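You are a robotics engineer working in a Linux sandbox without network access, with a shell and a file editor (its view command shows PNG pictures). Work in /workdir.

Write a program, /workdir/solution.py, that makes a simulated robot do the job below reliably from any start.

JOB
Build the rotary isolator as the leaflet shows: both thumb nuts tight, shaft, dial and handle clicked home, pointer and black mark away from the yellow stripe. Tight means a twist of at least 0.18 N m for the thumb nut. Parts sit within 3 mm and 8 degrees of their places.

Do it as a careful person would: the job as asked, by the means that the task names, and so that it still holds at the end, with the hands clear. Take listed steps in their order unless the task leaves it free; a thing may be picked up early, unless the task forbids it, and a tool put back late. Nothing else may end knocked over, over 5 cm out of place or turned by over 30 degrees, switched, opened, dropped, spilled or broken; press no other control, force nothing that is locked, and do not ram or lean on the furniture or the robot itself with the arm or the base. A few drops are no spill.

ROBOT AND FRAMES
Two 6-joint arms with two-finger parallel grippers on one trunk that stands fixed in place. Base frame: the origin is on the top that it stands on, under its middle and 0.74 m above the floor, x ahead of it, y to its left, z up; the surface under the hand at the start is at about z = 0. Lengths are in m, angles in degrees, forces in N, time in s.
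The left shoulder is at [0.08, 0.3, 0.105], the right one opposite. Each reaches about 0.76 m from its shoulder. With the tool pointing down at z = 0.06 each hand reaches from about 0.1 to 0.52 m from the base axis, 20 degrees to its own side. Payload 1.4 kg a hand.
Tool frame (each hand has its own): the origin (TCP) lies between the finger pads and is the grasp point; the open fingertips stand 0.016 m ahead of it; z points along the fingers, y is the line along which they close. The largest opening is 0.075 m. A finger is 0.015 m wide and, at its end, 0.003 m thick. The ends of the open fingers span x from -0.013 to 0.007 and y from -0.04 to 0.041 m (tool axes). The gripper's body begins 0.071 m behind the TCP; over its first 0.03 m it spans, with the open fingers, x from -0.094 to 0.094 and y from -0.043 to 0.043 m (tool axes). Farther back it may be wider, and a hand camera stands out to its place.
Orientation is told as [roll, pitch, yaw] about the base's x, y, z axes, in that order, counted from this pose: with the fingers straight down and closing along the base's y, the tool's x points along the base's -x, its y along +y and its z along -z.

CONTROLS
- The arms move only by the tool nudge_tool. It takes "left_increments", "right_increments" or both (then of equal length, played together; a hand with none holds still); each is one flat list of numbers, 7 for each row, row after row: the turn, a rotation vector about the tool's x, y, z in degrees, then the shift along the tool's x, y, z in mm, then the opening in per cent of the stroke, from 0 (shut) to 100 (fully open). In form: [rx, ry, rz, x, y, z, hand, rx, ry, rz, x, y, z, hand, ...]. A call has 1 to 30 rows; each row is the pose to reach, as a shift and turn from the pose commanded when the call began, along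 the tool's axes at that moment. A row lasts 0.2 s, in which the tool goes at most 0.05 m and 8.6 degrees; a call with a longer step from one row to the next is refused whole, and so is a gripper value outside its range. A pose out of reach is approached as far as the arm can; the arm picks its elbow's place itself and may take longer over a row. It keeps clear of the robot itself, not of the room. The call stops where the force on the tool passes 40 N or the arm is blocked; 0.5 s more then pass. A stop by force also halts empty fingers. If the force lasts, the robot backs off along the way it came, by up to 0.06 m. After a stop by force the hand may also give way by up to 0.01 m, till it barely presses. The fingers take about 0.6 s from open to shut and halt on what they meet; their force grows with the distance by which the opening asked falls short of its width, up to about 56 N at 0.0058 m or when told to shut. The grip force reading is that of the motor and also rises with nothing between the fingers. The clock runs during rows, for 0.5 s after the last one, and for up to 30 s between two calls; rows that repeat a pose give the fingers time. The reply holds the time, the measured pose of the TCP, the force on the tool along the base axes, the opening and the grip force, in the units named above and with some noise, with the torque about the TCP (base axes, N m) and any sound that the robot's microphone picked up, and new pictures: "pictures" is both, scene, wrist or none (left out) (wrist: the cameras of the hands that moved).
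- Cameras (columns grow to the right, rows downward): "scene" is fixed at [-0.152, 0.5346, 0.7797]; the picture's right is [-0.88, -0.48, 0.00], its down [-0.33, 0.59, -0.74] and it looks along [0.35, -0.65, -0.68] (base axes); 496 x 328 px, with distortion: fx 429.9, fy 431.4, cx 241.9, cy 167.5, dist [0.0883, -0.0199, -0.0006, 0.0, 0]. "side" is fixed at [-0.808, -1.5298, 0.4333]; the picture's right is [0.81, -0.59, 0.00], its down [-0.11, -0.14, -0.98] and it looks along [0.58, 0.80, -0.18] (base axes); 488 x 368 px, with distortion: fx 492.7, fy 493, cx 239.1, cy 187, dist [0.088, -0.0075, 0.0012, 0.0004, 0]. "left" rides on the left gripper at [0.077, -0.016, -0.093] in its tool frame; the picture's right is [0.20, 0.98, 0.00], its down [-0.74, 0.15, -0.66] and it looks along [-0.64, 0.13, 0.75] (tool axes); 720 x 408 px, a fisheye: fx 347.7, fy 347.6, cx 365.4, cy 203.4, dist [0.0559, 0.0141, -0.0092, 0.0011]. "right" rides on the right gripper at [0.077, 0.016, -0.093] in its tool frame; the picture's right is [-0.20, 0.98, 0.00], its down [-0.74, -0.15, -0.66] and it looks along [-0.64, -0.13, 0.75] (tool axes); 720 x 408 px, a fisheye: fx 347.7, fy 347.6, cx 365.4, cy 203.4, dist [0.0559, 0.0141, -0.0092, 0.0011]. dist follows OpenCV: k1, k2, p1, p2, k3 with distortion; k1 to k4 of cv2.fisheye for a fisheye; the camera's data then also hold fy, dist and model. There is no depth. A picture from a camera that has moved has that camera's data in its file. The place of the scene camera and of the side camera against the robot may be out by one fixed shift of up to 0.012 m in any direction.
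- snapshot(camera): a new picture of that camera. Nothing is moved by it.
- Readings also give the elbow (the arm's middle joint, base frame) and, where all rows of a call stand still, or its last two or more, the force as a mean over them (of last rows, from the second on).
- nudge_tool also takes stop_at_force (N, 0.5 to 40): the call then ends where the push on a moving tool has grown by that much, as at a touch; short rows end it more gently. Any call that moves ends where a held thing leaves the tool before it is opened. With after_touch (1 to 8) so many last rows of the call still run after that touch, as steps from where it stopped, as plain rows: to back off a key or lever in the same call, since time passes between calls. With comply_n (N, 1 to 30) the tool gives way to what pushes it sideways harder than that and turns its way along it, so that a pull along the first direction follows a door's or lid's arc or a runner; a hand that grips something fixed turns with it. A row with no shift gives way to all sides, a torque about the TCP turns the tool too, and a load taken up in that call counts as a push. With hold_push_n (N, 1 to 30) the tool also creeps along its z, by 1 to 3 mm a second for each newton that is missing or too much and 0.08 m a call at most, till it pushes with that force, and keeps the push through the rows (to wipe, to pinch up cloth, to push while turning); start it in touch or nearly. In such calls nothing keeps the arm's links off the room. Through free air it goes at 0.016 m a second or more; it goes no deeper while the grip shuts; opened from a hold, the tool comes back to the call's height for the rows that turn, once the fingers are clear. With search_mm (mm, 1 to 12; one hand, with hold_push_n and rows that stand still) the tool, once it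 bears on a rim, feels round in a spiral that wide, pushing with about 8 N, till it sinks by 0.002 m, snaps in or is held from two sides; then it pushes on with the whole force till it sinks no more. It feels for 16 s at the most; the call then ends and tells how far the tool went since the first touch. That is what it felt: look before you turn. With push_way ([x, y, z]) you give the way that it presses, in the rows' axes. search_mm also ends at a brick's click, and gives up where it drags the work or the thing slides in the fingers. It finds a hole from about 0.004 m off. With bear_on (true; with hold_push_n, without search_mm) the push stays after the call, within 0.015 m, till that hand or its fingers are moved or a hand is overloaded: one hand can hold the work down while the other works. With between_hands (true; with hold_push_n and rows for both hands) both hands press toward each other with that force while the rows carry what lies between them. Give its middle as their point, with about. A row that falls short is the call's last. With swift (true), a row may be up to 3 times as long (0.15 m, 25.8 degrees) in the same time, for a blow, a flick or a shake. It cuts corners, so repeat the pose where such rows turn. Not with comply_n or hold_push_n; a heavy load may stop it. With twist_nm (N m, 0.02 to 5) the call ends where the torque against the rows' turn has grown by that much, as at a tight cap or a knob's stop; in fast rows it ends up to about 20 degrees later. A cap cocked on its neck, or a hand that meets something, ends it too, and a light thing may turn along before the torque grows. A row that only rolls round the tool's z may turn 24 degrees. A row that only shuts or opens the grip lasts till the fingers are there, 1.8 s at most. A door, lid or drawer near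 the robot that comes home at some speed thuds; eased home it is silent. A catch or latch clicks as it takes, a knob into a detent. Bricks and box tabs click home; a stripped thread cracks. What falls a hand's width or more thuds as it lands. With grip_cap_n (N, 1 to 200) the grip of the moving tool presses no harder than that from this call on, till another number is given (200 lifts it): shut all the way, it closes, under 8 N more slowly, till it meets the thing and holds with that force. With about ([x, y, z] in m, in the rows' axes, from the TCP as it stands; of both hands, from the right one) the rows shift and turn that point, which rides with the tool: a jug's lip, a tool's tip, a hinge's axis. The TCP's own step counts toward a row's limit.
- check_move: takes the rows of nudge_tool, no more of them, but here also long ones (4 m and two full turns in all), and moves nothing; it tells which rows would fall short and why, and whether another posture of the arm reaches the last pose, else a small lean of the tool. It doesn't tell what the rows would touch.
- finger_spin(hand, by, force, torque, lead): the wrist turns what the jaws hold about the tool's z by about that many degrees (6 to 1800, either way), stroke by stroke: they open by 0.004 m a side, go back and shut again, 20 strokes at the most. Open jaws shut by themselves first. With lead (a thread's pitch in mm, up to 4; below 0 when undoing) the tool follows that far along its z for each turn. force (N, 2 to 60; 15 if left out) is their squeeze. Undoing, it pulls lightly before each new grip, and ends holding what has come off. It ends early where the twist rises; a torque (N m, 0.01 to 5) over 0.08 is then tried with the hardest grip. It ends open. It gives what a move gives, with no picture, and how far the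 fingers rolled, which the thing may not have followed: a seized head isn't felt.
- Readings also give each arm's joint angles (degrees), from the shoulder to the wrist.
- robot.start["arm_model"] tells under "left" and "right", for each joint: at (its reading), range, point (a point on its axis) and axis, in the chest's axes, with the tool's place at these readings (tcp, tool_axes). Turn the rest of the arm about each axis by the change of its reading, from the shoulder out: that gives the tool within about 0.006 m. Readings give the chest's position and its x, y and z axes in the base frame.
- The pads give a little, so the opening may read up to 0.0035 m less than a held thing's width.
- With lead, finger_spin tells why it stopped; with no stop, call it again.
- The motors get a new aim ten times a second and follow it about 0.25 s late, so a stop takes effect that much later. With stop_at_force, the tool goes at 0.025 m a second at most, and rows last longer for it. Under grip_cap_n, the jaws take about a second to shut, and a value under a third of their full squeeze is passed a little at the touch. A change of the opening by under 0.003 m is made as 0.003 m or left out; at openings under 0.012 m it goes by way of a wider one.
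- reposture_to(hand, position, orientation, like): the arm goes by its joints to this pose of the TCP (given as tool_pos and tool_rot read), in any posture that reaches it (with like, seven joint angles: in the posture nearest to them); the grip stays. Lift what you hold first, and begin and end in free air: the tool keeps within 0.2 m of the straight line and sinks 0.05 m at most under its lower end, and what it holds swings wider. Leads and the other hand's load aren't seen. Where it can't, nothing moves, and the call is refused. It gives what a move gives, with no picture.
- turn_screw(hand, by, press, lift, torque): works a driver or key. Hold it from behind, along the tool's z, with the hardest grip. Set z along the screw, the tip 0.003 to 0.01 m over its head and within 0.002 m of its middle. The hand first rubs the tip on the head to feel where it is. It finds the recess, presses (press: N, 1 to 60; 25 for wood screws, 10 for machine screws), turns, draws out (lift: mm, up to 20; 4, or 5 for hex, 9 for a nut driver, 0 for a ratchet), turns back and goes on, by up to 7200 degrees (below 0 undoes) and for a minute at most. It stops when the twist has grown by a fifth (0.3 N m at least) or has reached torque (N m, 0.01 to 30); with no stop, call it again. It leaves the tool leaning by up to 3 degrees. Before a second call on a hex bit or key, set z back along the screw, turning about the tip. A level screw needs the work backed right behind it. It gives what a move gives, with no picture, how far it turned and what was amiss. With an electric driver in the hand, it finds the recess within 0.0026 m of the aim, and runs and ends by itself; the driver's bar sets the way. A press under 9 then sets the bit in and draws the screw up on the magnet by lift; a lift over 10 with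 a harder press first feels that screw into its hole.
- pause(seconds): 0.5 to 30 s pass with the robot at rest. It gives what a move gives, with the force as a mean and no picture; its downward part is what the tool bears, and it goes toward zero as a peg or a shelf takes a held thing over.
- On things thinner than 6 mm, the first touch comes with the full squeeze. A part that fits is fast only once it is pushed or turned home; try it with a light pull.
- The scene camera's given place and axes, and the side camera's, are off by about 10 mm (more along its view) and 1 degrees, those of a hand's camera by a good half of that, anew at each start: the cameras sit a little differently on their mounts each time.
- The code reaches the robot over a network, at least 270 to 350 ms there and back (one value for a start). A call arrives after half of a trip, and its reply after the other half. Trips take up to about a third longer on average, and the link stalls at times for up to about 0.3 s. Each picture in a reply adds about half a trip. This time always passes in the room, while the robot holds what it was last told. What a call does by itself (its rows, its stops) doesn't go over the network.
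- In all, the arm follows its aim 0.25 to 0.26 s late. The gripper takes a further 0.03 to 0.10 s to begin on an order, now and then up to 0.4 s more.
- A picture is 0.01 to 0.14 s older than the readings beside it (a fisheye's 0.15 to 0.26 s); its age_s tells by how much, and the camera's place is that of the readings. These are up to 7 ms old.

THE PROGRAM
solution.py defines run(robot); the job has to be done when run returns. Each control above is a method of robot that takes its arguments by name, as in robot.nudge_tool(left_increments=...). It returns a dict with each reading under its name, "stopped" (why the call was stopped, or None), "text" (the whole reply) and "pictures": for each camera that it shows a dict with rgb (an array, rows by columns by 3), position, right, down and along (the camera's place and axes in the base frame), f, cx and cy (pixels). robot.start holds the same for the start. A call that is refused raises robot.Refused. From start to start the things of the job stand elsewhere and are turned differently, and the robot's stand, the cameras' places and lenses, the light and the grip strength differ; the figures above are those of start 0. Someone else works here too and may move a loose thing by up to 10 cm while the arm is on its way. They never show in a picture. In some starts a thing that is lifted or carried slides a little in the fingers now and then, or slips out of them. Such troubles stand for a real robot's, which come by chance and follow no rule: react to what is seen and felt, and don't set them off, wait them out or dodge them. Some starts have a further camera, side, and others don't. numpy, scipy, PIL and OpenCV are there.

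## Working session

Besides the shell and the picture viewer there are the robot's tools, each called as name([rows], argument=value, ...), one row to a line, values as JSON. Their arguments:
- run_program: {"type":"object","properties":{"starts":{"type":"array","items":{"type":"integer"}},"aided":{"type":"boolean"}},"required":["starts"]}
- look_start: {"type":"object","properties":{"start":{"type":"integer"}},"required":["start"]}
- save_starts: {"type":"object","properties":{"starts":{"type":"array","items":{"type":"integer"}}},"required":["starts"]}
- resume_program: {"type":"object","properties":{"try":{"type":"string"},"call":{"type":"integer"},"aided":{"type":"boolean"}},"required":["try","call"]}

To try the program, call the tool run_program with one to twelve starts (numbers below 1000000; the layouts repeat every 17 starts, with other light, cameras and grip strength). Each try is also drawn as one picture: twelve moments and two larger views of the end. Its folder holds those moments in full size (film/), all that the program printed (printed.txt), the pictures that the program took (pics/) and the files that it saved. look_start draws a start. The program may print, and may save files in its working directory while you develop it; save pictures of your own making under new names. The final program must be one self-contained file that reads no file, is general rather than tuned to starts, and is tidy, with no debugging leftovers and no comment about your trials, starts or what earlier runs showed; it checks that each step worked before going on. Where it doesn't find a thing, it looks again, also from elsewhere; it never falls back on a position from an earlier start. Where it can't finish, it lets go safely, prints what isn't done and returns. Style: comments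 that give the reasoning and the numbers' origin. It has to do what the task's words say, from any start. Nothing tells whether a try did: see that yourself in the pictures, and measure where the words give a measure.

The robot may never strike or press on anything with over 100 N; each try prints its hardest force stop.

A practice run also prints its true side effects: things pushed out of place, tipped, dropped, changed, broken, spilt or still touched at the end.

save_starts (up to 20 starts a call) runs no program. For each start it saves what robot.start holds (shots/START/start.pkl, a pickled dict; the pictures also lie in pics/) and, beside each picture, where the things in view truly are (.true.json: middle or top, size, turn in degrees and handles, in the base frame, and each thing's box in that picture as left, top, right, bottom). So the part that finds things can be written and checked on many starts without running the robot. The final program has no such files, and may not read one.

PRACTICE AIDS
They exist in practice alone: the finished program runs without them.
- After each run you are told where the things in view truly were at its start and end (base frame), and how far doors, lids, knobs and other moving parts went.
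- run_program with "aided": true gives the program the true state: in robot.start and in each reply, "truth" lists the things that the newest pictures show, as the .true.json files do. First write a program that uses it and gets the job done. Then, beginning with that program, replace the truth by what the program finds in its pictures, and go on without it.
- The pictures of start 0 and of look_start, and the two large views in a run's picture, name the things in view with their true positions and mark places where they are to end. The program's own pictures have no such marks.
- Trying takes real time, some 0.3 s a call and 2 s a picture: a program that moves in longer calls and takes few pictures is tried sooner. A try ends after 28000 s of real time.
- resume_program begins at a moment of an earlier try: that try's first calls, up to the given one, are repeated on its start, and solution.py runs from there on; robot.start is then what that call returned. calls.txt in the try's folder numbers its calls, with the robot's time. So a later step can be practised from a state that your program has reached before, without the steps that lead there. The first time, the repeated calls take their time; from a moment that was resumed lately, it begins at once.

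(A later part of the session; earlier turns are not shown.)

run_program(starts=[32,35,36,37,46,41,42,43,44,45,47,49])

```text
start 32: the program ran to its end; ended at 2154 s after 1262 calls; force stops 0; side effects: none; picture: runs/036_start32/film.png
truly, at the start (base frame, m): contact deck middle [0.46, 0.237, 0.008], turned -14.0 degrees; contact bridge middle [0.199, -0.142, 0.005], turned 37.0 degrees; switch cam middle [0.421, -0.126, 0.006], turned 31.0 degrees; contact deck middle [0.377, 0.386, 0.008], turned 159.0 degrees; contact bridge middle [0.301, -0.388, 0.005], turned 131.0 degrees; switch cam middle [0.251, 0.085, 0.006], turned 123.0 degrees; contact deck middle [0.152, -0.056, 0.008], turned -85.0 degrees; contact bridge middle [0.127, -0.358, 0.005], turned 66.0 degrees; switch cam middle [0.111, -0.175, 0.006], turned -113.0 degrees; end plate middle [0.145, 0.161, 0.007], turned 90.0 degrees; square shaft middle [0.374, -0.016, 0.047], turned -86.0 degrees; thumb nut middle [0.246, -0.228, 0.007], turned 165.0 degrees; thumb nut middle [0.265, -0.171, 0.007], turned -143.0 degrees; dial plate middle [0.358, -0.255, 0.012], turned 10.0 degrees; switch handle middle [0.211, -0.379, 0.015], turned 40.0 degrees; leaflet middle [0.562, -0.101, 0.133], turned -91.0 degrees
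truly, at the end (base frame, m): contact deck middle [0.296, -0.049, 0.024], turned -90.0 degrees; contact bridge middle [0.276, -0.048, 0.025], turned -90.0 degrees; switch cam middle [0.296, -0.049, 0.042], turned 90.0 degrees; contact deck middle [0.296, -0.049, 0.04], turned -90.0 degrees; contact bridge middle [0.389, -0.177, 0.005], turned 171.0 degrees; switch cam middle [0.296, -0.049, 0.026], turned 90.0 degrees; contact deck middle [0.152, -0.056, 0.008], turned -85.0 degrees; contact bridge middle [0.127, -0.358, 0.005], turned 66.0 degrees; switch cam middle [0.111, -0.175, 0.006], turned -113.0 degrees; end plate middle [0.145, 0.161, 0.007], turned 90.0 degrees; square shaft middle [0.295, -0.049, 0.057], turned -90.0 degrees; thumb nut middle [0.246, -0.228, 0.007], turned 165.0 degrees; thumb nut middle [0.265, -0.171, 0.007], turned -143.0 degrees; dial plate middle [0.358, -0.255, 0.012], turned 10.0 degrees; switch handle middle [0.211, -0.379, 0.015], turned 40.0 degrees; leaflet middle [0.562, -0.101, 0.133], turned -91.0 degrees
brown deck: the brown deck is no longer where it was seen
brown deck: the fingers don't get down round the brown deck
bridge: the bridge does not go into its slot
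bridge: the bridge does not go into its slot
bridge: the bridge does not go into its slot
bridge: the bridge does not go into its slot
bridge: the bridge does not go into its slot
bridge: the bridge does not go into its slot
bridge: the bridge does not go into its slot
bridge: the bridge does not go into its slot
bridge: the bridge does not go into its slot
bridge: the bridge does not go into its slot
bridge: the bridge does not go into its slot
bridge: the bridge does not go into its slot
STOP the bridge could not be fitted
done 6 cpu 119 wall 3459 MB 254

start 35: the program ran to its end; ended at 1719 s after 868 calls; force stops 1, the hardest at 40 N; side effects: none; picture: runs/036_start35/film.png
truly, at the start (base frame, m): contact deck middle [0.194, 0.112, 0.008], turned -102.0 degrees; contact bridge middle [0.158, -0.168, 0.005], turned -44.0 degrees; switch cam middle [0.169, -0.092, 0.006], turned -11.0 degrees; contact deck middle [-0.006, -0.199, 0.008], turned 61.0 degrees; contact bridge middle [0.349, -0.411, 0.005], turned -92.0 degrees; switch cam middle [0.358, -0.302, 0.006], turned -78.0 degrees; contact deck middle [0.075, 0.069, 0.008], turned -65.0 degrees; contact bridge middle [0.246, -0.303, 0.005], turned -87.0 degrees; switch cam middle [0.479, -0.467, 0.006], turned -140.0 degrees; end plate middle [0.23, -0.034, 0.007], turned -15.0 degrees; square shaft middle [0.185, -0.245, 0.047], turned -10.0 degrees; thumb nut middle [0.534, -0.313, 0.007], turned 93.0 degrees; thumb nut middle [0.584, -0.367, 0.007], turned -135.0 degrees; dial plate middle [0.439, -0.259, 0.012], turned -12.0 degrees; switch handle middle [0.445, -0.593, 0.015], turned -141.0 degrees; isolator base middle [0.315, -0.18, 0.042], turned -45.0 degrees
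truly, at the end (base frame, m): contact deck middle [0.318, -0.171, 0.024], turned -54.0 degrees; contact bridge middle [0.302, -0.183, 0.041], turned 126.0 degrees; switch cam middle [0.318, -0.17, 0.041], turned -54.0 degrees; contact deck middle [0.318, -0.171, 0.04], turned -54.0 degrees; contact bridge middle [0.302, -0.183, 0.057], turned -54.0 degrees; switch cam middle [0.318, -0.17, 0.026], turned -54.0 degrees; contact deck middle [0.318, -0.171, 0.056], turned -54.0 degrees; contact bridge middle [0.302, -0.183, 0.025], turned -55.0 degrees; switch cam middle [0.317, -0.17, 0.057], turned -54.0 degrees; end plate middle [0.318, -0.17, 0.07], turned 126.0 degrees; square shaft middle [0.317, -0.17, 0.057], turned -54.0 degrees; thumb nut middle [0.295, -0.14, 0.076], turned 88.0 degrees; thumb nut middle [0.209, -0.372, 0.007], turned 11.0 degrees; dial plate middle [0.439, -0.259, 0.012], turned -12.0 degrees; switch handle middle [0.445, -0.593, 0.015], turned -141.0 degrees; isolator base middle [0.317, -0.17, 0.042], turned -54.0 degrees
bridge: the bridge is no longer where it was seen
black deck: the black deck can't be taken from this side
black deck: the black deck can't be taken from this side
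black deck: the black deck can't be taken from this side
black deck: the black deck can't be taken from this side
nut: the fingers did not close on the nut
nut: the fingers did not close on the nut
nut: the fingers did not close on the nut
nut: the fingers did not close on the nut
nut: the fingers did not close on the nut
nut: the fingers did not close on the nut
nut: the fingers did not close on the nut
nut: the right arm was stopped: stopped in row 2 (right hand): the force on the tool passed its limit at 40 N (the readings are from after the stop); the comman
nut: the fingers did not close on the nut
nut: the fingers did not close on the nut
nut: the fingers did not close on the nut
nut: the fingers did not close on the nut
STOP the nut could not be fitted
done 12 cpu 127 wall 2580 MB 286

start 36: the program ran to its end; ended at 727 s after 348 calls; force stops 0; side effects: none; picture: runs/036_start36/film.png
truly, at the start (base frame, m): contact deck middle [0.221, 0.074, 0.008], turned 133.0 degrees; contact bridge middle [0.216, -0.414, 0.005], turned 161.0 degrees; switch cam middle [0.405, -0.19, 0.006], turned -103.0 degrees; contact deck middle [0.358, -0.005, 0.008], turned -144.0 degrees; contact bridge middle [0.296, -0.477, 0.005], turned -156.0 degrees; switch cam middle [0.106, -0.2, 0.006], turned -140.0 degrees; contact deck middle [0.185, 0.213, 0.008], turned 38.0 degrees; contact bridge middle [0.253, -0.573, 0.005], turned -95.0 degrees; switch cam middle [0.145, -0.35, 0.006], turned -179.0 degrees; end plate middle [0.148, -0.105, 0.007], turned -103.0 degrees; square shaft middle [0.222, -0.043, 0.047], turned -123.0 degrees; thumb nut middle [0.164, -0.564, 0.007], turned 39.0 degrees; thumb nut middle [0.412, -0.257, 0.007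], turned 59.0 degrees; dial plate middle [0.291, -0.317, 0.012], turned -157.0 degrees; switch handle middle [0.405, -0.447, 0.015], turned 124.0 degrees; isolator base middle [0.295, -0.15, 0.042], turned -90.0 degrees
truly, at the end (base frame, m): contact deck middle [0.295, -0.15, 0.024], turned -91.0 degrees; contact bridge middle [0.275, -0.15, 0.025], turned -91.0 degrees; switch cam middle [0.295, -0.15, 0.026], turned -90.0 degrees; contact deck middle [0.295, -0.15, 0.04], turned -90.0 degrees; contact bridge middle [0.274, -0.149, 0.041], turned -90.0 degrees; switch cam middle [0.295, -0.15, 0.042], turned -90.0 degrees; contact deck middle [0.185, 0.213, 0.008], turned 38.0 degrees; contact bridge middle [0.253, -0.573, 0.005], turned -95.0 degrees; switch cam middle [0.145, -0.35, 0.006], turned -179.0 degrees; end plate middle [0.148, -0.105, 0.007], turned -103.0 degrees; square shaft middle [0.295, -0.15, 0.057], turned -90.0 degrees; thumb nut middle [0.164, -0.564, 0.007], turned 39.0 degrees; thumb nut middle [0.412, -0.257, 0.007], turned 59.0 degrees; dial plate middle [0.291, -0.317, 0.012], turned -157.0 degrees; switch handle middle [0.405, -0.447, 0.015], turned 124.0 degrees; isolator base middle [0.295, -0.15, 0.042], turned -90.0 degrees
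missing ['grey deck'] False
brown deck: the brown deck does not go on
bridge: the bridge is no longer where it was seen
grey deck: no hand can get at the grey deck
grey deck: no hand can get at the grey deck
grey deck: no hand can get at the grey deck
grey deck: no hand can get at the grey deck
grey deck: no hand can get at the grey deck
grey deck: no hand can get at the grey deck
grey deck: no hand can get at the grey deck
grey deck: no hand can get at the grey deck
grey deck: no hand can get at the grey deck
grey deck: no hand can get at the grey deck
grey deck: no hand can get at the grey deck
grey deck: no hand can get at the grey deck
STOP the grey deck could not be fitted
done 7 cpu 73 wall 1003 MB 295

start 37: the program ran to its end; ended at 1417 s after 650 calls; force stops 0; side effects: none; picture: runs/036_start37/film.png
truly, at the start (base frame, m): contact deck middle [0.252, 0.109, 0.008], turned 168.0 degrees; contact bridge middle [0.267, -0.383, 0.005], turned 16.0 degrees; switch cam middle [0.388, -0.121, 0.006], turned -89.0 degrees; contact deck middle [0.447, 0.103, 0.008], turned 4.0 degrees; contact bridge middle [0.138, -0.369, 0.005], turned -13.0 degrees; switch cam middle [0.241, -0.496, 0.006], turned 90.0 degrees; contact deck middle [0.359, -0.037, 0.008], turned -74.0 degrees; contact bridge middle [0.361, -0.554, 0.005], turned -39.0 degrees; switch cam middle [0.313, -0.554, 0.006], turned -150.0 degrees; end plate middle [0.075, -0.128, 0.007], turned -77.0 degrees; square shaft middle [0.184, -0.198, 0.047], turned -66.0 degrees; thumb nut middle [0.382, -0.278, 0.007], turned -2.0 degrees; thumb nut middle [0.347, -0.636, 0.007], turned 129.0 degrees; dial plate middle [0.185, -0.569, 0.012], turned 7.0 degrees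; switch handle middle [0.314, -0.494, 0.015], turned 8.0 degrees; isolator base middle [0.295, -0.2, 0.042], turned -90.0 degrees
truly, at the end (base frame, m): contact deck middle [0.298, -0.201, 0.024], turned -102.0 degrees; contact bridge middle [0.278, -0.196, 0.025], turned 78.0 degrees; switch cam middle [0.298, -0.2, 0.025], turned -102.0 degrees; contact deck middle [0.298, -0.2, 0.04], turned -102.0 degrees; contact bridge middle [0.278, -0.196, 0.041], turned 78.0 degrees; switch cam middle [0.298, -0.201, 0.041], turned 78.0 degrees; contact deck middle [0.298, -0.201, 0.056], turned -102.0 degrees; contact bridge middle [0.278, -0.196, 0.057], turned 78.0 degrees; switch cam middle [0.298, -0.201, 0.057], turned -102.0 degrees; end plate middle [0.298, -0.201, 0.07], turned -102.0 degrees; thumb nut middle [0.306, -0.163, 0.076], turned 41.0 degrees; thumb nut middle [0.29, -0.237, 0.076], turned -71.0 degrees; dial plate middle [0.298, -0.2, 0.083], turned -102.0 degrees; switch handle middle [0.298, -0.2, 0.109], turned -102.0 degrees; isolator base middle [0.298, -0.2, 0.042], turned -102.0 degrees
black deck: the black deck can't be taken from this side
done 15 cpu 85 wall 2243 MB 267

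start 46: the program ran to its end; ended at 100 s after 34 calls; force stops 0; side effects: none; picture: runs/036_start46/film.png
truly, at the start (base frame, m): contact deck middle [0.07, -0.095, 0.008], turned 14.0 degrees; contact bridge middle [0.197, -0.093, 0.005], turned -117.0 degrees; switch cam middle [0.295, -0.298, 0.006], turned 155.0 degrees; contact deck middle [0.138, 0.1, 0.008], turned -61.0 degrees; contact bridge middle [0.37, -0.497, 0.005], turned -109.0 degrees; switch cam middle [0.301, -0.059, 0.006], turned 126.0 degrees; contact deck middle [0.002, 0.137, 0.008], turned -129.0 degrees; contact bridge middle [0.225, -0.366, 0.005], turned -58.0 degrees; switch cam middle [0.181, -0.323, 0.006], turned 164.0 degrees; end plate middle [0.412, -0.103, 0.007], turned 125.0 degrees; square shaft middle [0.176, -0.184, 0.047], turned -24.0 degrees; thumb nut middle [0.603, -0.295, 0.007], turned -59.0 degrees; thumb nut middle [0.379, -0.325, 0.007], turned -25.0 degrees; dial plate middle [0.444, -0.243, 0.012], turned -31.0 degrees; switch handle middle [0.586, -0.434, 0.015], turned 13.0 degrees; isolator base middle [0.315, -0.18, 0.042], turned -45.0 degrees
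truly, at the end (base frame, m): contact deck middle [0.07, -0.095, 0.008], turned 14.0 degrees; contact bridge middle [0.189, -0.113, 0.005], turned -113.0 degrees; switch cam middle [0.295, -0.298, 0.006], turned 155.0 degrees; contact deck middle [0.138, 0.1, 0.008], turned -61.0 degrees; contact bridge middle [0.37, -0.497, 0.005], turned -109.0 degrees; switch cam middle [0.273, -0.108, 0.006], turned 108.0 degrees; contact deck middle [0.002, 0.137, 0.008], turned -129.0 degrees; contact bridge middle [0.225, -0.366, 0.005], turned -58.0 degrees; switch cam middle [0.181, -0.323, 0.006], turned 164.0 degrees; end plate middle [0.42, -0.153, 0.007], turned 168.0 degrees; square shaft middle [0.176, -0.184, 0.047], turned -24.0 degrees; thumb nut middle [0.603, -0.295, 0.007], turned -59.0 degrees; thumb nut middle [0.379, -0.325, 0.007], turned -25.0 degrees; dial plate middle [0.444, -0.243, 0.012], turned -31.0 degrees; switch handle middle [0.586, -0.434, 0.015], turned 13.0 degrees; isolator base middle [0.315, -0.18, 0.042], turned -45.0 degrees
STOP the left arm was stopped: stopped in row 9 (left hand): the arm was blocked; the commanded pose is now the measured one
done None cpu 19 wall 149 MB 243

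start 41: the program ran to its end; ended at 1453 s after 716 calls; force stops 0; side effects: none; picture: runs/036_start41/film.png
truly, at the start (base frame, m): contact deck middle [0.527, 0.104, 0.008], turned 105.0 degrees; contact bridge middle [0.211, -0.32, 0.005], turned -127.0 degrees; switch cam middle [0.188, 0.0, 0.006], turned 91.0 degrees; contact deck middle [0.388, 0.139, 0.008], turned -75.0 degrees; contact bridge middle [0.286, -0.261, 0.005], turned 107.0 degrees; switch cam middle [0.34, -0.566, 0.006], turned -112.0 degrees; contact deck middle [0.232, 0.194, 0.008], turned -117.0 degrees; contact bridge middle [0.148, -0.492, 0.005], turned 71.0 degrees; switch cam middle [0.2, -0.178, 0.006], turned -55.0 degrees; end plate middle [0.387, 0.017, 0.007], turned -49.0 degrees; square shaft middle [0.243, -0.041, 0.047], turned -63.0 degrees; thumb nut middle [0.342, -0.494, 0.007], turned -170.0 degrees; thumb nut middle [0.357, -0.403, 0.007], turned 139.0 degrees; dial plate middle [0.165, -0.082, 0.012], turned -125.0 degrees; switch handle middle [0.226, -0.42, 0.015], turned -74.0 degrees; leaflet middle [0.585, -0.227, 0.133], turned -99.0 degrees
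truly, at the end (base frame, m): contact deck middle [0.296, -0.15, 0.024], turned -91.0 degrees; contact bridge middle [0.275, -0.15, 0.041], turned -91.0 degrees; switch cam middle [0.295, -0.15, 0.041], turned 89.0 degrees; contact deck middle [0.295, -0.151, 0.04], turned -91.0 degrees; contact bridge middle [0.275, -0.15, 0.025], turned 89.0 degrees; switch cam middle [0.296, -0.151, 0.057], turned -90.0 degrees; contact deck middle [0.296, -0.15, 0.056], turned -91.0 degrees; switch cam middle [0.296, -0.151, 0.025], turned 90.0 degrees; end plate middle [0.296, -0.15, 0.07], turned 89.0 degrees; square shaft middle [0.295, -0.151, 0.057], turned -91.0 degrees; thumb nut middle [0.295, -0.189, 0.076], turned -126.0 degrees; thumb nut middle [0.296, -0.113, 0.076], turned -65.0 degrees; dial plate middle [0.295, -0.151, 0.083], turned -91.0 degrees; switch handle middle [0.296, -0.151, 0.109], turned -91.0 degrees; leaflet middle [0.585, -0.227, 0.133], turned -99.0 degrees; isolator base middle [0.295, -0.151, 0.042], turned -91.0 degrees
bridge: the right arm finds no free way
bridge: the right arm finds no free way
bridge: the right arm finds no free way
done 15 cpu 101 wall 2334 MB 278

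start 42: the program ran to its end; ended at 1528 s after 724 calls; force stops 0; side effects: none; picture: runs/036_start42/film.png
truly, at the start (base frame, m): contact deck middle [0.175, 0.112, 0.008], turned -40.0 degrees; contact bridge middle [0.136, -0.456, 0.005], turned 64.0 degrees; switch cam middle [0.232, -0.48, 0.006], turned -7.0 degrees; contact deck middle [0.344, 0.061, 0.008], turned -32.0 degrees; contact bridge middle [0.413, -0.357, 0.005], turned 131.0 degrees; switch cam middle [0.202, -0.202, 0.006], turned -48.0 degrees; contact deck middle [0.309, 0.207, 0.008], turned 92.0 degrees; contact bridge middle [0.233, -0.28, 0.005], turned 18.0 degrees; switch cam middle [0.142, -0.214, 0.006], turned 173.0 degrees; end plate middle [0.12, -0.035, 0.007], turned -138.0 degrees; square shaft middle [0.249, 0.002, 0.047], turned -93.0 degrees; thumb nut middle [0.223, -0.531, 0.007], turned 78.0 degrees; thumb nut middle [0.411, -0.121, 0.007], turned 45.0 degrees; dial plate middle [0.263, -0.343, 0.012], turned 84.0 degrees; switch handle middle [0.395, -0.432, 0.015], turned 86.0 degrees; isolator base middle [0.295, -0.15, 0.042], turned -90.0 degrees
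truly, at the end (base frame, m): contact deck middle [0.294, -0.151, 0.024], turned -93.0 degrees; contact bridge middle [0.274, -0.15, 0.057], turned 88.0 degrees; switch cam middle [0.294, -0.152, 0.057], turned 87.0 degrees; contact deck middle [0.294, -0.151, 0.04], turned -92.0 degrees; contact bridge middle [0.274, -0.15, 0.041], turned 88.0 degrees; switch cam middle [0.294, -0.152, 0.025], turned 87.0 degrees; contact deck middle [0.295, -0.151, 0.056], turned -92.0 degrees; contact bridge middle [0.274, -0.15, 0.025], turned 87.0 degrees; switch cam middle [0.294, -0.151, 0.041], turned -93.0 degrees; end plate middle [0.294, -0.152, 0.07], turned -91.0 degrees; square shaft middle [0.294, -0.152, 0.057], turned -93.0 degrees; thumb nut middle [0.293, -0.19, 0.076], turned 114.0 degrees; thumb nut middle [0.296, -0.114, 0.076], turned 60.0 degrees; dial plate middle [0.294, -0.152, 0.083], turned -92.0 degrees; switch handle middle [0.295, -0.152, 0.109], turned -92.0 degrees; isolator base middle [0.294, -0.152, 0.042], turned -92.0 degrees
nut: the nut is not in its seat
nut: the nut is not in its seat
done 15 cpu 98 wall 2417 MB 260

start 43: the program ran to its end; ended at 832 s after 433 calls; force stops 0; side effects: none; picture: runs/036_start43/film.png
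truly, at the start (base frame, m): contact deck middle [0.378, -0.006, 0.008], turned 10.0 degrees; contact bridge middle [0.399, -0.145, 0.005], turned 129.0 degrees; switch cam middle [0.411, -0.376, 0.006], turned 174.0 degrees; contact deck middle [0.17, -0.11, 0.008], turned -134.0 degrees; contact bridge middle [0.399, -0.309, 0.005], turned 66.0 degrees; switch cam middle [0.263, -0.406, 0.006], turned -73.0 degrees; contact deck middle [0.143, 0.059, 0.008], turned 89.0 degrees; contact bridge middle [0.242, -0.355, 0.005], turned -106.0 degrees; switch cam middle [0.349, -0.441, 0.006], turned -99.0 degrees; end plate middle [0.302, 0.209, 0.007], turned 140.0 degrees; square shaft middle [0.277, -0.025, 0.047], turned -114.0 degrees; thumb nut middle [0.335, -0.332, 0.007], turned -24.0 degrees; thumb nut middle [0.306, -0.554, 0.007], turned -122.0 degrees; dial plate middle [0.186, -0.422, 0.012], turned 101.0 degrees; switch handle middle [0.151, -0.281, 0.015], turned -119.0 degrees; isolator base middle [0.295, -0.15, 0.042], turned -90.0 degrees
truly, at the end (base frame, m): contact deck middle [0.295, -0.15, 0.024], turned -91.0 degrees; contact bridge middle [0.274, -0.149, 0.025], turned -91.0 degrees; switch cam middle [0.295, -0.15, 0.026], turned 89.0 degrees; contact deck middle [0.295, -0.15, 0.04], turned -91.0 degrees; contact bridge middle [0.274, -0.149, 0.041], turned 90.0 degrees; switch cam middle [0.295, -0.15, 0.042], turned -90.0 degrees; contact deck middle [0.143, 0.059, 0.008], turned 89.0 degrees; contact bridge middle [0.242, -0.355, 0.005], turned -106.0 degrees; switch cam middle [0.349, -0.441, 0.006], turned -99.0 degrees; end plate middle [0.302, 0.209, 0.007], turned 140.0 degrees; square shaft middle [0.295, -0.15, 0.057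], turned -90.0 degrees; thumb nut middle [0.335, -0.332, 0.007], turned -24.0 degrees; thumb nut middle [0.306, -0.554, 0.007], turned -122.0 degrees; dial plate middle [0.186, -0.422, 0.012], turned 101.0 degrees; switch handle middle [0.151, -0.281, 0.015], turned -119.0 degrees; isolator base middle [0.295, -0.15, 0.042], turned -90.0 degrees
shaft: the right arm finds no free way
brown deck: the right arm was stopped: stopped in row 6 (right hand): the held thing left the tool; the commanded pose is now the measured one
brown deck: the right arm finds no free way
cam: the right arm was stopped: stopped in row 7 (right hand): the held thing left the tool; the commanded pose is now the measured one
bridge: the fingers don't get down round the bridge
grey deck: the right arm finds no free way
grey deck: the right arm finds no free way
grey deck: the right arm finds no free way
grey deck: the right arm finds no free way
grey deck: the right arm finds no free way
grey deck: the right arm finds no free way
grey deck: the left arm finds no free way
grey deck: the right arm finds no free way
grey deck: the left arm finds no free way
grey deck: the right arm finds no free way
grey deck: the left arm finds no free way
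grey deck: the right arm finds no free way
STOP the grey deck could not be fitted
done 7 cpu 135 wall 1129 MB 272

start 44: the program ran to its end; ended at 1612 s after 785 calls; force stops 0; side effects: none; picture: runs/036_start44/film.png
truly, at the start (base frame, m): contact deck middle [0.042, 0.156, 0.008], turned 161.0 degrees; contact bridge middle [0.211, -0.403, 0.005], turned 53.0 degrees; switch cam middle [0.184, 0.013, 0.006], turned 94.0 degrees; contact deck middle [0.103, -0.097, 0.008], turned -4.0 degrees; contact bridge middle [0.025, -0.501, 0.005], turned -116.0 degrees; switch cam middle [0.397, -0.194, 0.006], turned 88.0 degrees; contact deck middle [0.317, 0.008, 0.008], turned -52.0 degrees; contact bridge middle [0.327, -0.442, 0.005], turned 144.0 degrees; switch cam middle [0.209, -0.342, 0.006], turned 98.0 degrees; end plate middle [0.373, 0.123, 0.007], turned -157.0 degrees; square shaft middle [0.326, -0.118, 0.047], turned -77.0 degrees; thumb nut middle [0.144, -0.229, 0.007], turned -54.0 degrees; thumb nut middle [0.319, -0.328, 0.007], turned 153.0 degrees; dial plate middle [0.236, -0.273, 0.012], turned 74.0 degrees; switch handle middle [0.13, -0.375, 0.015], turned 80.0 degrees; leaflet middle [0.532, -0.154, 0.133], turned -93.0 degrees
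truly, at the end (base frame, m): contact deck middle [0.243, -0.145, 0.024], turned -96.0 degrees; contact bridge middle [0.222, -0.143, 0.025], turned 84.0 degrees; switch cam middle [0.243, -0.145, 0.041], turned 83.0 degrees; contact deck middle [0.242, -0.145, 0.04], turned -97.0 degrees; contact bridge middle [0.221, -0.143, 0.057], turned -97.0 degrees; switch cam middle [0.243, -0.145, 0.025], turned 83.0 degrees; contact deck middle [0.242, -0.145, 0.056], turned -97.0 degrees; contact bridge middle [0.221, -0.142, 0.041], turned 83.0 degrees; switch cam middle [0.242, -0.145, 0.057], turned 83.0 degrees; end plate middle [0.243, -0.145, 0.07], turned -97.0 degrees; square shaft middle [0.242, -0.145, 0.057], turned -97.0 degrees; thumb nut middle [0.247, -0.107, 0.076], turned 84.0 degrees; thumb nut middle [0.238, -0.183, 0.076], turned -147.0 degrees; dial plate middle [0.242, -0.145, 0.083], turned -97.0 degrees; switch handle middle [0.243, -0.145, 0.109], turned -96.0 degrees; leaflet middle [0.532, -0.154, 0.133], turned -93.0 degrees
black deck: the black deck is no longer where it was seen
black deck: the black deck is no longer where it was seen
nut: the fingers are not round the nut
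nut: the nut does not go on
nut: the fingers are not round the nut
done 15 cpu 107 wall 2591 MB 263

start 45: the program ran to its end; ended at 1722 s after 832 calls; force stops 0; side effects: none; picture: runs/036_start45/film.png
truly, at the start (base frame, m): contact deck middle [0.159, -0.047, 0.008], turned 29.0 degrees; contact bridge middle [0.349, -0.307, 0.005], turned 81.0 degrees; switch cam middle [0.136, -0.505, 0.006], turned -77.0 degrees; contact deck middle [0.113, 0.09, 0.008], turned 167.0 degrees; contact bridge middle [0.073, -0.171, 0.005], turned -80.0 degrees; switch cam middle [0.395, -0.145, 0.006], turned -80.0 degrees; contact deck middle [0.261, 0.245, 0.008], turned 37.0 degrees; contact bridge middle [0.397, -0.227, 0.005], turned -76.0 degrees; switch cam middle [0.316, -0.02, 0.006], turned 118.0 degrees; end plate middle [0.391, 0.148, 0.007], turned -13.0 degrees; square shaft middle [0.362, -0.046, 0.047], turned -104.0 degrees; thumb nut middle [0.328, -0.509, 0.007], turned 3.0 degrees; thumb nut middle [0.385, -0.316, 0.007], turned 180.0 degrees; dial plate middle [0.182, -0.353, 0.012], turned -8.0 degrees; switch handle middle [0.256, -0.346, 0.015], turned -140.0 degrees; leaflet middle [0.561, -0.16, 0.133], turned -90.0 degrees
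truly, at the end (base frame, m): contact deck middle [0.295, -0.144, 0.024], turned -103.0 degrees; contact bridge middle [0.275, -0.139, 0.041], turned 76.0 degrees; switch cam middle [0.295, -0.145, 0.057], turned -103.0 degrees; contact deck middle [0.295, -0.144, 0.04], turned -103.0 degrees; contact bridge middle [0.275, -0.14, 0.057], turned 77.0 degrees; switch cam middle [0.295, -0.145, 0.041], turned 77.0 degrees; contact deck middle [0.295, -0.145, 0.056], turned -103.0 degrees; contact bridge middle [0.275, -0.139, 0.025], turned -104.0 degrees; switch cam middle [0.295, -0.145, 0.025], turned 76.0 degrees; end plate middle [0.294, -0.145, 0.07], turned 77.0 degrees; square shaft middle [0.295, -0.145, 0.057], turned -103.0 degrees; thumb nut middle [0.286, -0.182, 0.076], turned -80.0 degrees; thumb nut middle [0.303, -0.108, 0.076], turned -48.0 degrees; dial plate middle [0.295, -0.145, 0.083], turned -103.0 degrees; switch handle middle [0.295, -0.145, 0.109], turned -103.0 degrees; leaflet middle [0.561, -0.16, 0.133], turned -90.0 degrees
brown deck: the brown deck is no longer where it was seen
brown deck: the right arm was stopped: stopped in row 12 (right hand): the held thing left the tool; the commanded pose is now the measured one
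bridge: the bridge can't be taken from this side
nut: the fingers are not round the nut
dial: the dial does not click home
done 15 cpu 121 wall 2741 MB 248

start 47: the program ran to its end; ended at 1376 s after 642 calls; force stops 0; side effects: none; picture: runs/036_start47/film.png
truly, at the start (base frame, m): contact deck middle [0.344, -0.036, 0.008], turned 107.0 degrees; contact bridge middle [0.258, -0.41, 0.005], turned -18.0 degrees; switch cam middle [0.27, -0.486, 0.006], turned 150.0 degrees; contact deck middle [0.422, 0.131, 0.008], turned 97.0 degrees; contact bridge middle [0.134, -0.344, 0.005], turned -58.0 degrees; switch cam middle [0.181, -0.273, 0.006], turned -82.0 degrees; contact deck middle [0.258, 0.111, 0.008], turned -34.0 degrees; contact bridge middle [0.264, -0.311, 0.005], turned -115.0 degrees; switch cam middle [0.249, -0.363, 0.006], turned -82.0 degrees; end plate middle [0.135, -0.179, 0.007], turned -75.0 degrees; square shaft middle [0.276, -0.088, 0.047], turned -83.0 degrees; thumb nut middle [0.319, -0.604, 0.007], turned 18.0 degrees; thumb nut middle [0.306, -0.34, 0.007], turned -89.0 degrees; dial plate middle [0.412, -0.147, 0.012], turned -94.0 degrees; switch handle middle [0.157, -0.538, 0.015], turned 40.0 degrees; isolator base middle [0.295, -0.2, 0.042], turned -90.0 degrees
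truly, at the end (base frame, m): contact deck middle [0.297, -0.198, 0.024], turned -92.0 degrees; contact bridge middle [0.277, -0.197, 0.041], turned 88.0 degrees; switch cam middle [0.298, -0.199, 0.057], turned -93.0 degrees; contact deck middle [0.298, -0.198, 0.04], turned -92.0 degrees; contact bridge middle [0.277, -0.197, 0.057], turned -92.0 degrees; switch cam middle [0.298, -0.199, 0.025], turned 88.0 degrees; contact deck middle [0.297, -0.198, 0.056], turned -92.0 degrees; contact bridge middle [0.277, -0.197, 0.025], turned -92.0 degrees; switch cam middle [0.298, -0.199, 0.041], turned -93.0 degrees; end plate middle [0.298, -0.199, 0.07], turned 88.0 degrees; square shaft middle [0.297, -0.199, 0.057], turned -93.0 degrees; thumb nut middle [0.296, -0.236, 0.076], turned -119.0 degrees; thumb nut middle [0.299, -0.161, 0.076], turned 3.0 degrees; dial plate middle [0.297, -0.199, 0.083], turned -92.0 degrees; switch handle middle [0.298, -0.199, 0.109], turned -92.0 degrees; isolator base middle [0.297, -0.199, 0.042], turned -92.0 degrees
done 15 cpu 84 wall 2195 MB 261

start 49: the program ran to its end; ended at 898 s after 474 calls; force stops 0; side effects: none; picture: runs/036_start49/film.png
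truly, at the start (base frame, m): contact deck middle [0.46, 0.237, 0.008], turned -14.0 degrees; contact bridge middle [0.199, -0.142, 0.005], turned 37.0 degrees; switch cam middle [0.421, -0.126, 0.006], turned 31.0 degrees; contact deck middle [0.377, 0.386, 0.008], turned 159.0 degrees; contact bridge middle [0.301, -0.388, 0.005], turned 131.0 degrees; switch cam middle [0.251, 0.085, 0.006], turned 123.0 degrees; contact deck middle [0.152, -0.056, 0.008], turned -85.0 degrees; contact bridge middle [0.127, -0.358, 0.005], turned 66.0 degrees; switch cam middle [0.111, -0.175, 0.006], turned -113.0 degrees; end plate middle [0.145, 0.161, 0.007], turned 90.0 degrees; square shaft middle [0.374, -0.016, 0.047], turned -86.0 degrees; thumb nut middle [0.246, -0.228, 0.007], turned 165.0 degrees; thumb nut middle [0.265, -0.171, 0.007], turned -143.0 degrees; dial plate middle [0.358, -0.255, 0.012], turned 10.0 degrees; switch handle middle [0.211, -0.379, 0.015], turned 40.0 degrees; leaflet middle [0.562, -0.101, 0.133], turned -91.0 degrees
truly, at the end (base frame, m): contact deck middle [0.296, -0.049, 0.024], turned -90.0 degrees; contact bridge middle [0.274, -0.048, 0.025], turned -90.0 degrees; switch cam middle [0.295, -0.049, 0.042], turned 90.0 degrees; contact deck middle [0.295, -0.049, 0.04], turned -90.0 degrees; contact bridge middle [0.274, -0.049, 0.041], turned 90.0 degrees; switch cam middle [0.295, -0.049, 0.026], turned 91.0 degrees; contact deck middle [0.214, -0.04, 0.008], turned -87.0 degrees; contact bridge middle [0.127, -0.358, 0.005], turned 66.0 degrees; switch cam middle [0.111, -0.175, 0.006], turned -113.0 degrees; end plate middle [0.145, 0.161, 0.007], turned 90.0 degrees; square shaft middle [0.295, -0.05, 0.057], turned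 -89.0 degrees; thumb nut middle [0.246, -0.228, 0.007], turned 165.0 degrees; thumb nut middle [0.265, -0.171, 0.007], turned -143.0 degrees; dial plate middle [0.358, -0.255, 0.012], turned 10.0 degrees; switch handle middle [0.211, -0.379, 0.015], turned 40.0 degrees; leaflet middle [0.562, -0.101, 0.133], turned -91.0 degrees
brown deck: the right arm was stopped: stopped in row 6 (right hand): the held thing left the tool; the commanded pose is now the measured one
bridge: the bridge does not go into its slot
grey deck: the right arm was stopped: stopped in row 12 (right hand): the held thing left the tool; the commanded pose is now the measured one
grey deck: no hand can get at the grey deck
grey deck: no hand can get at the grey deck
grey deck: no hand can get at the grey deck
grey deck: no hand can get at the grey deck
grey deck: no hand can get at the grey deck
grey deck: no hand can get at the grey deck
grey deck: no hand can get at the grey deck
grey deck: no hand can get at the grey deck
grey deck: no hand can get at the grey deck
grey deck: no hand can get at the grey deck
grey deck: no hand can get at the grey deck
STOP the grey deck could not be fitted
done 7 cpu 69 wall 1215 MB 263
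```

```bash
cd /workdir; ls dev dev/src; wc -l dev/src/*.py; cat dev/cfg.json; cat dev/build.sh; ls runs | tail -15; nproc
```

```text
dev:
__pycache__
baseM.pkl
build.sh
cal.pkl
calfit.py
calmodel.py
cfg.json
deckV.pkl
dimfit.py
drive.py
ds.py
ds2.py
ds3.py
ds4.py
ed.py
ex.py
exps.py
fake.py
fingfit.py
fingfit2.py
fitparts.py
fk.sh
fr.py
fr2.py
kin.py
lg.sh
lg2.sh
lim.py
lim10.py
lim11.py
lim12.py
lim2.py
lim3.py
lim4.py
lim5.py
lim6.py
lim7.py
lim8.py
lim9.py
m0.py
mont.py
raw.py
rec.py
replay.py
rp.sh
show.py
snap.py
sol.py
src
src_028
t1.py
t10.py
t11.py
t12.py
t13.py
t14.py
t15.py
t16.py
t17.py
t18.py
t19.py
t2.py
t20.py
t21.py
t22.py
t23.py
t24.py
t25.py
t26.py
t27.py
t28.py
t29.py
t3.py
t30.py
t31.py
t32.py
t33.py
t34.py
t35.py
t4.py
t5.py
t6.py
t7.py
t8.py
t9.py
truth.py
vis.py
walls.py

dev/src:
a_maths.py
b_shapes.py
c_arm.py
d_picture.py
e_world.py
f_moves.py
g_hands.py
h_job.py
i_nuts.py
j_run.py
    99 dev/src/a_maths.py
   233 dev/src/b_shapes.py
   203 dev/src/c_arm.py
   235 dev/src/d_picture.py
   431 dev/src/e_world.py
   334 dev/src/f_moves.py
   328 dev/src/g_hands.py
   243 dev/src/h_job.py
   113 dev/src/i_nuts.py
    68 dev/src/j_run.py
  2287 total
{}
#!/bin/bash
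cd /workdir/dev; cat src/*.py > sol.py
034_start39
035_start39
036_start32
036_start35
036_start36
036_start37
036_start41
036_start42
036_start43
036_start44
036_start45
036_start46
036_start47
036_start49
fake2
2
```

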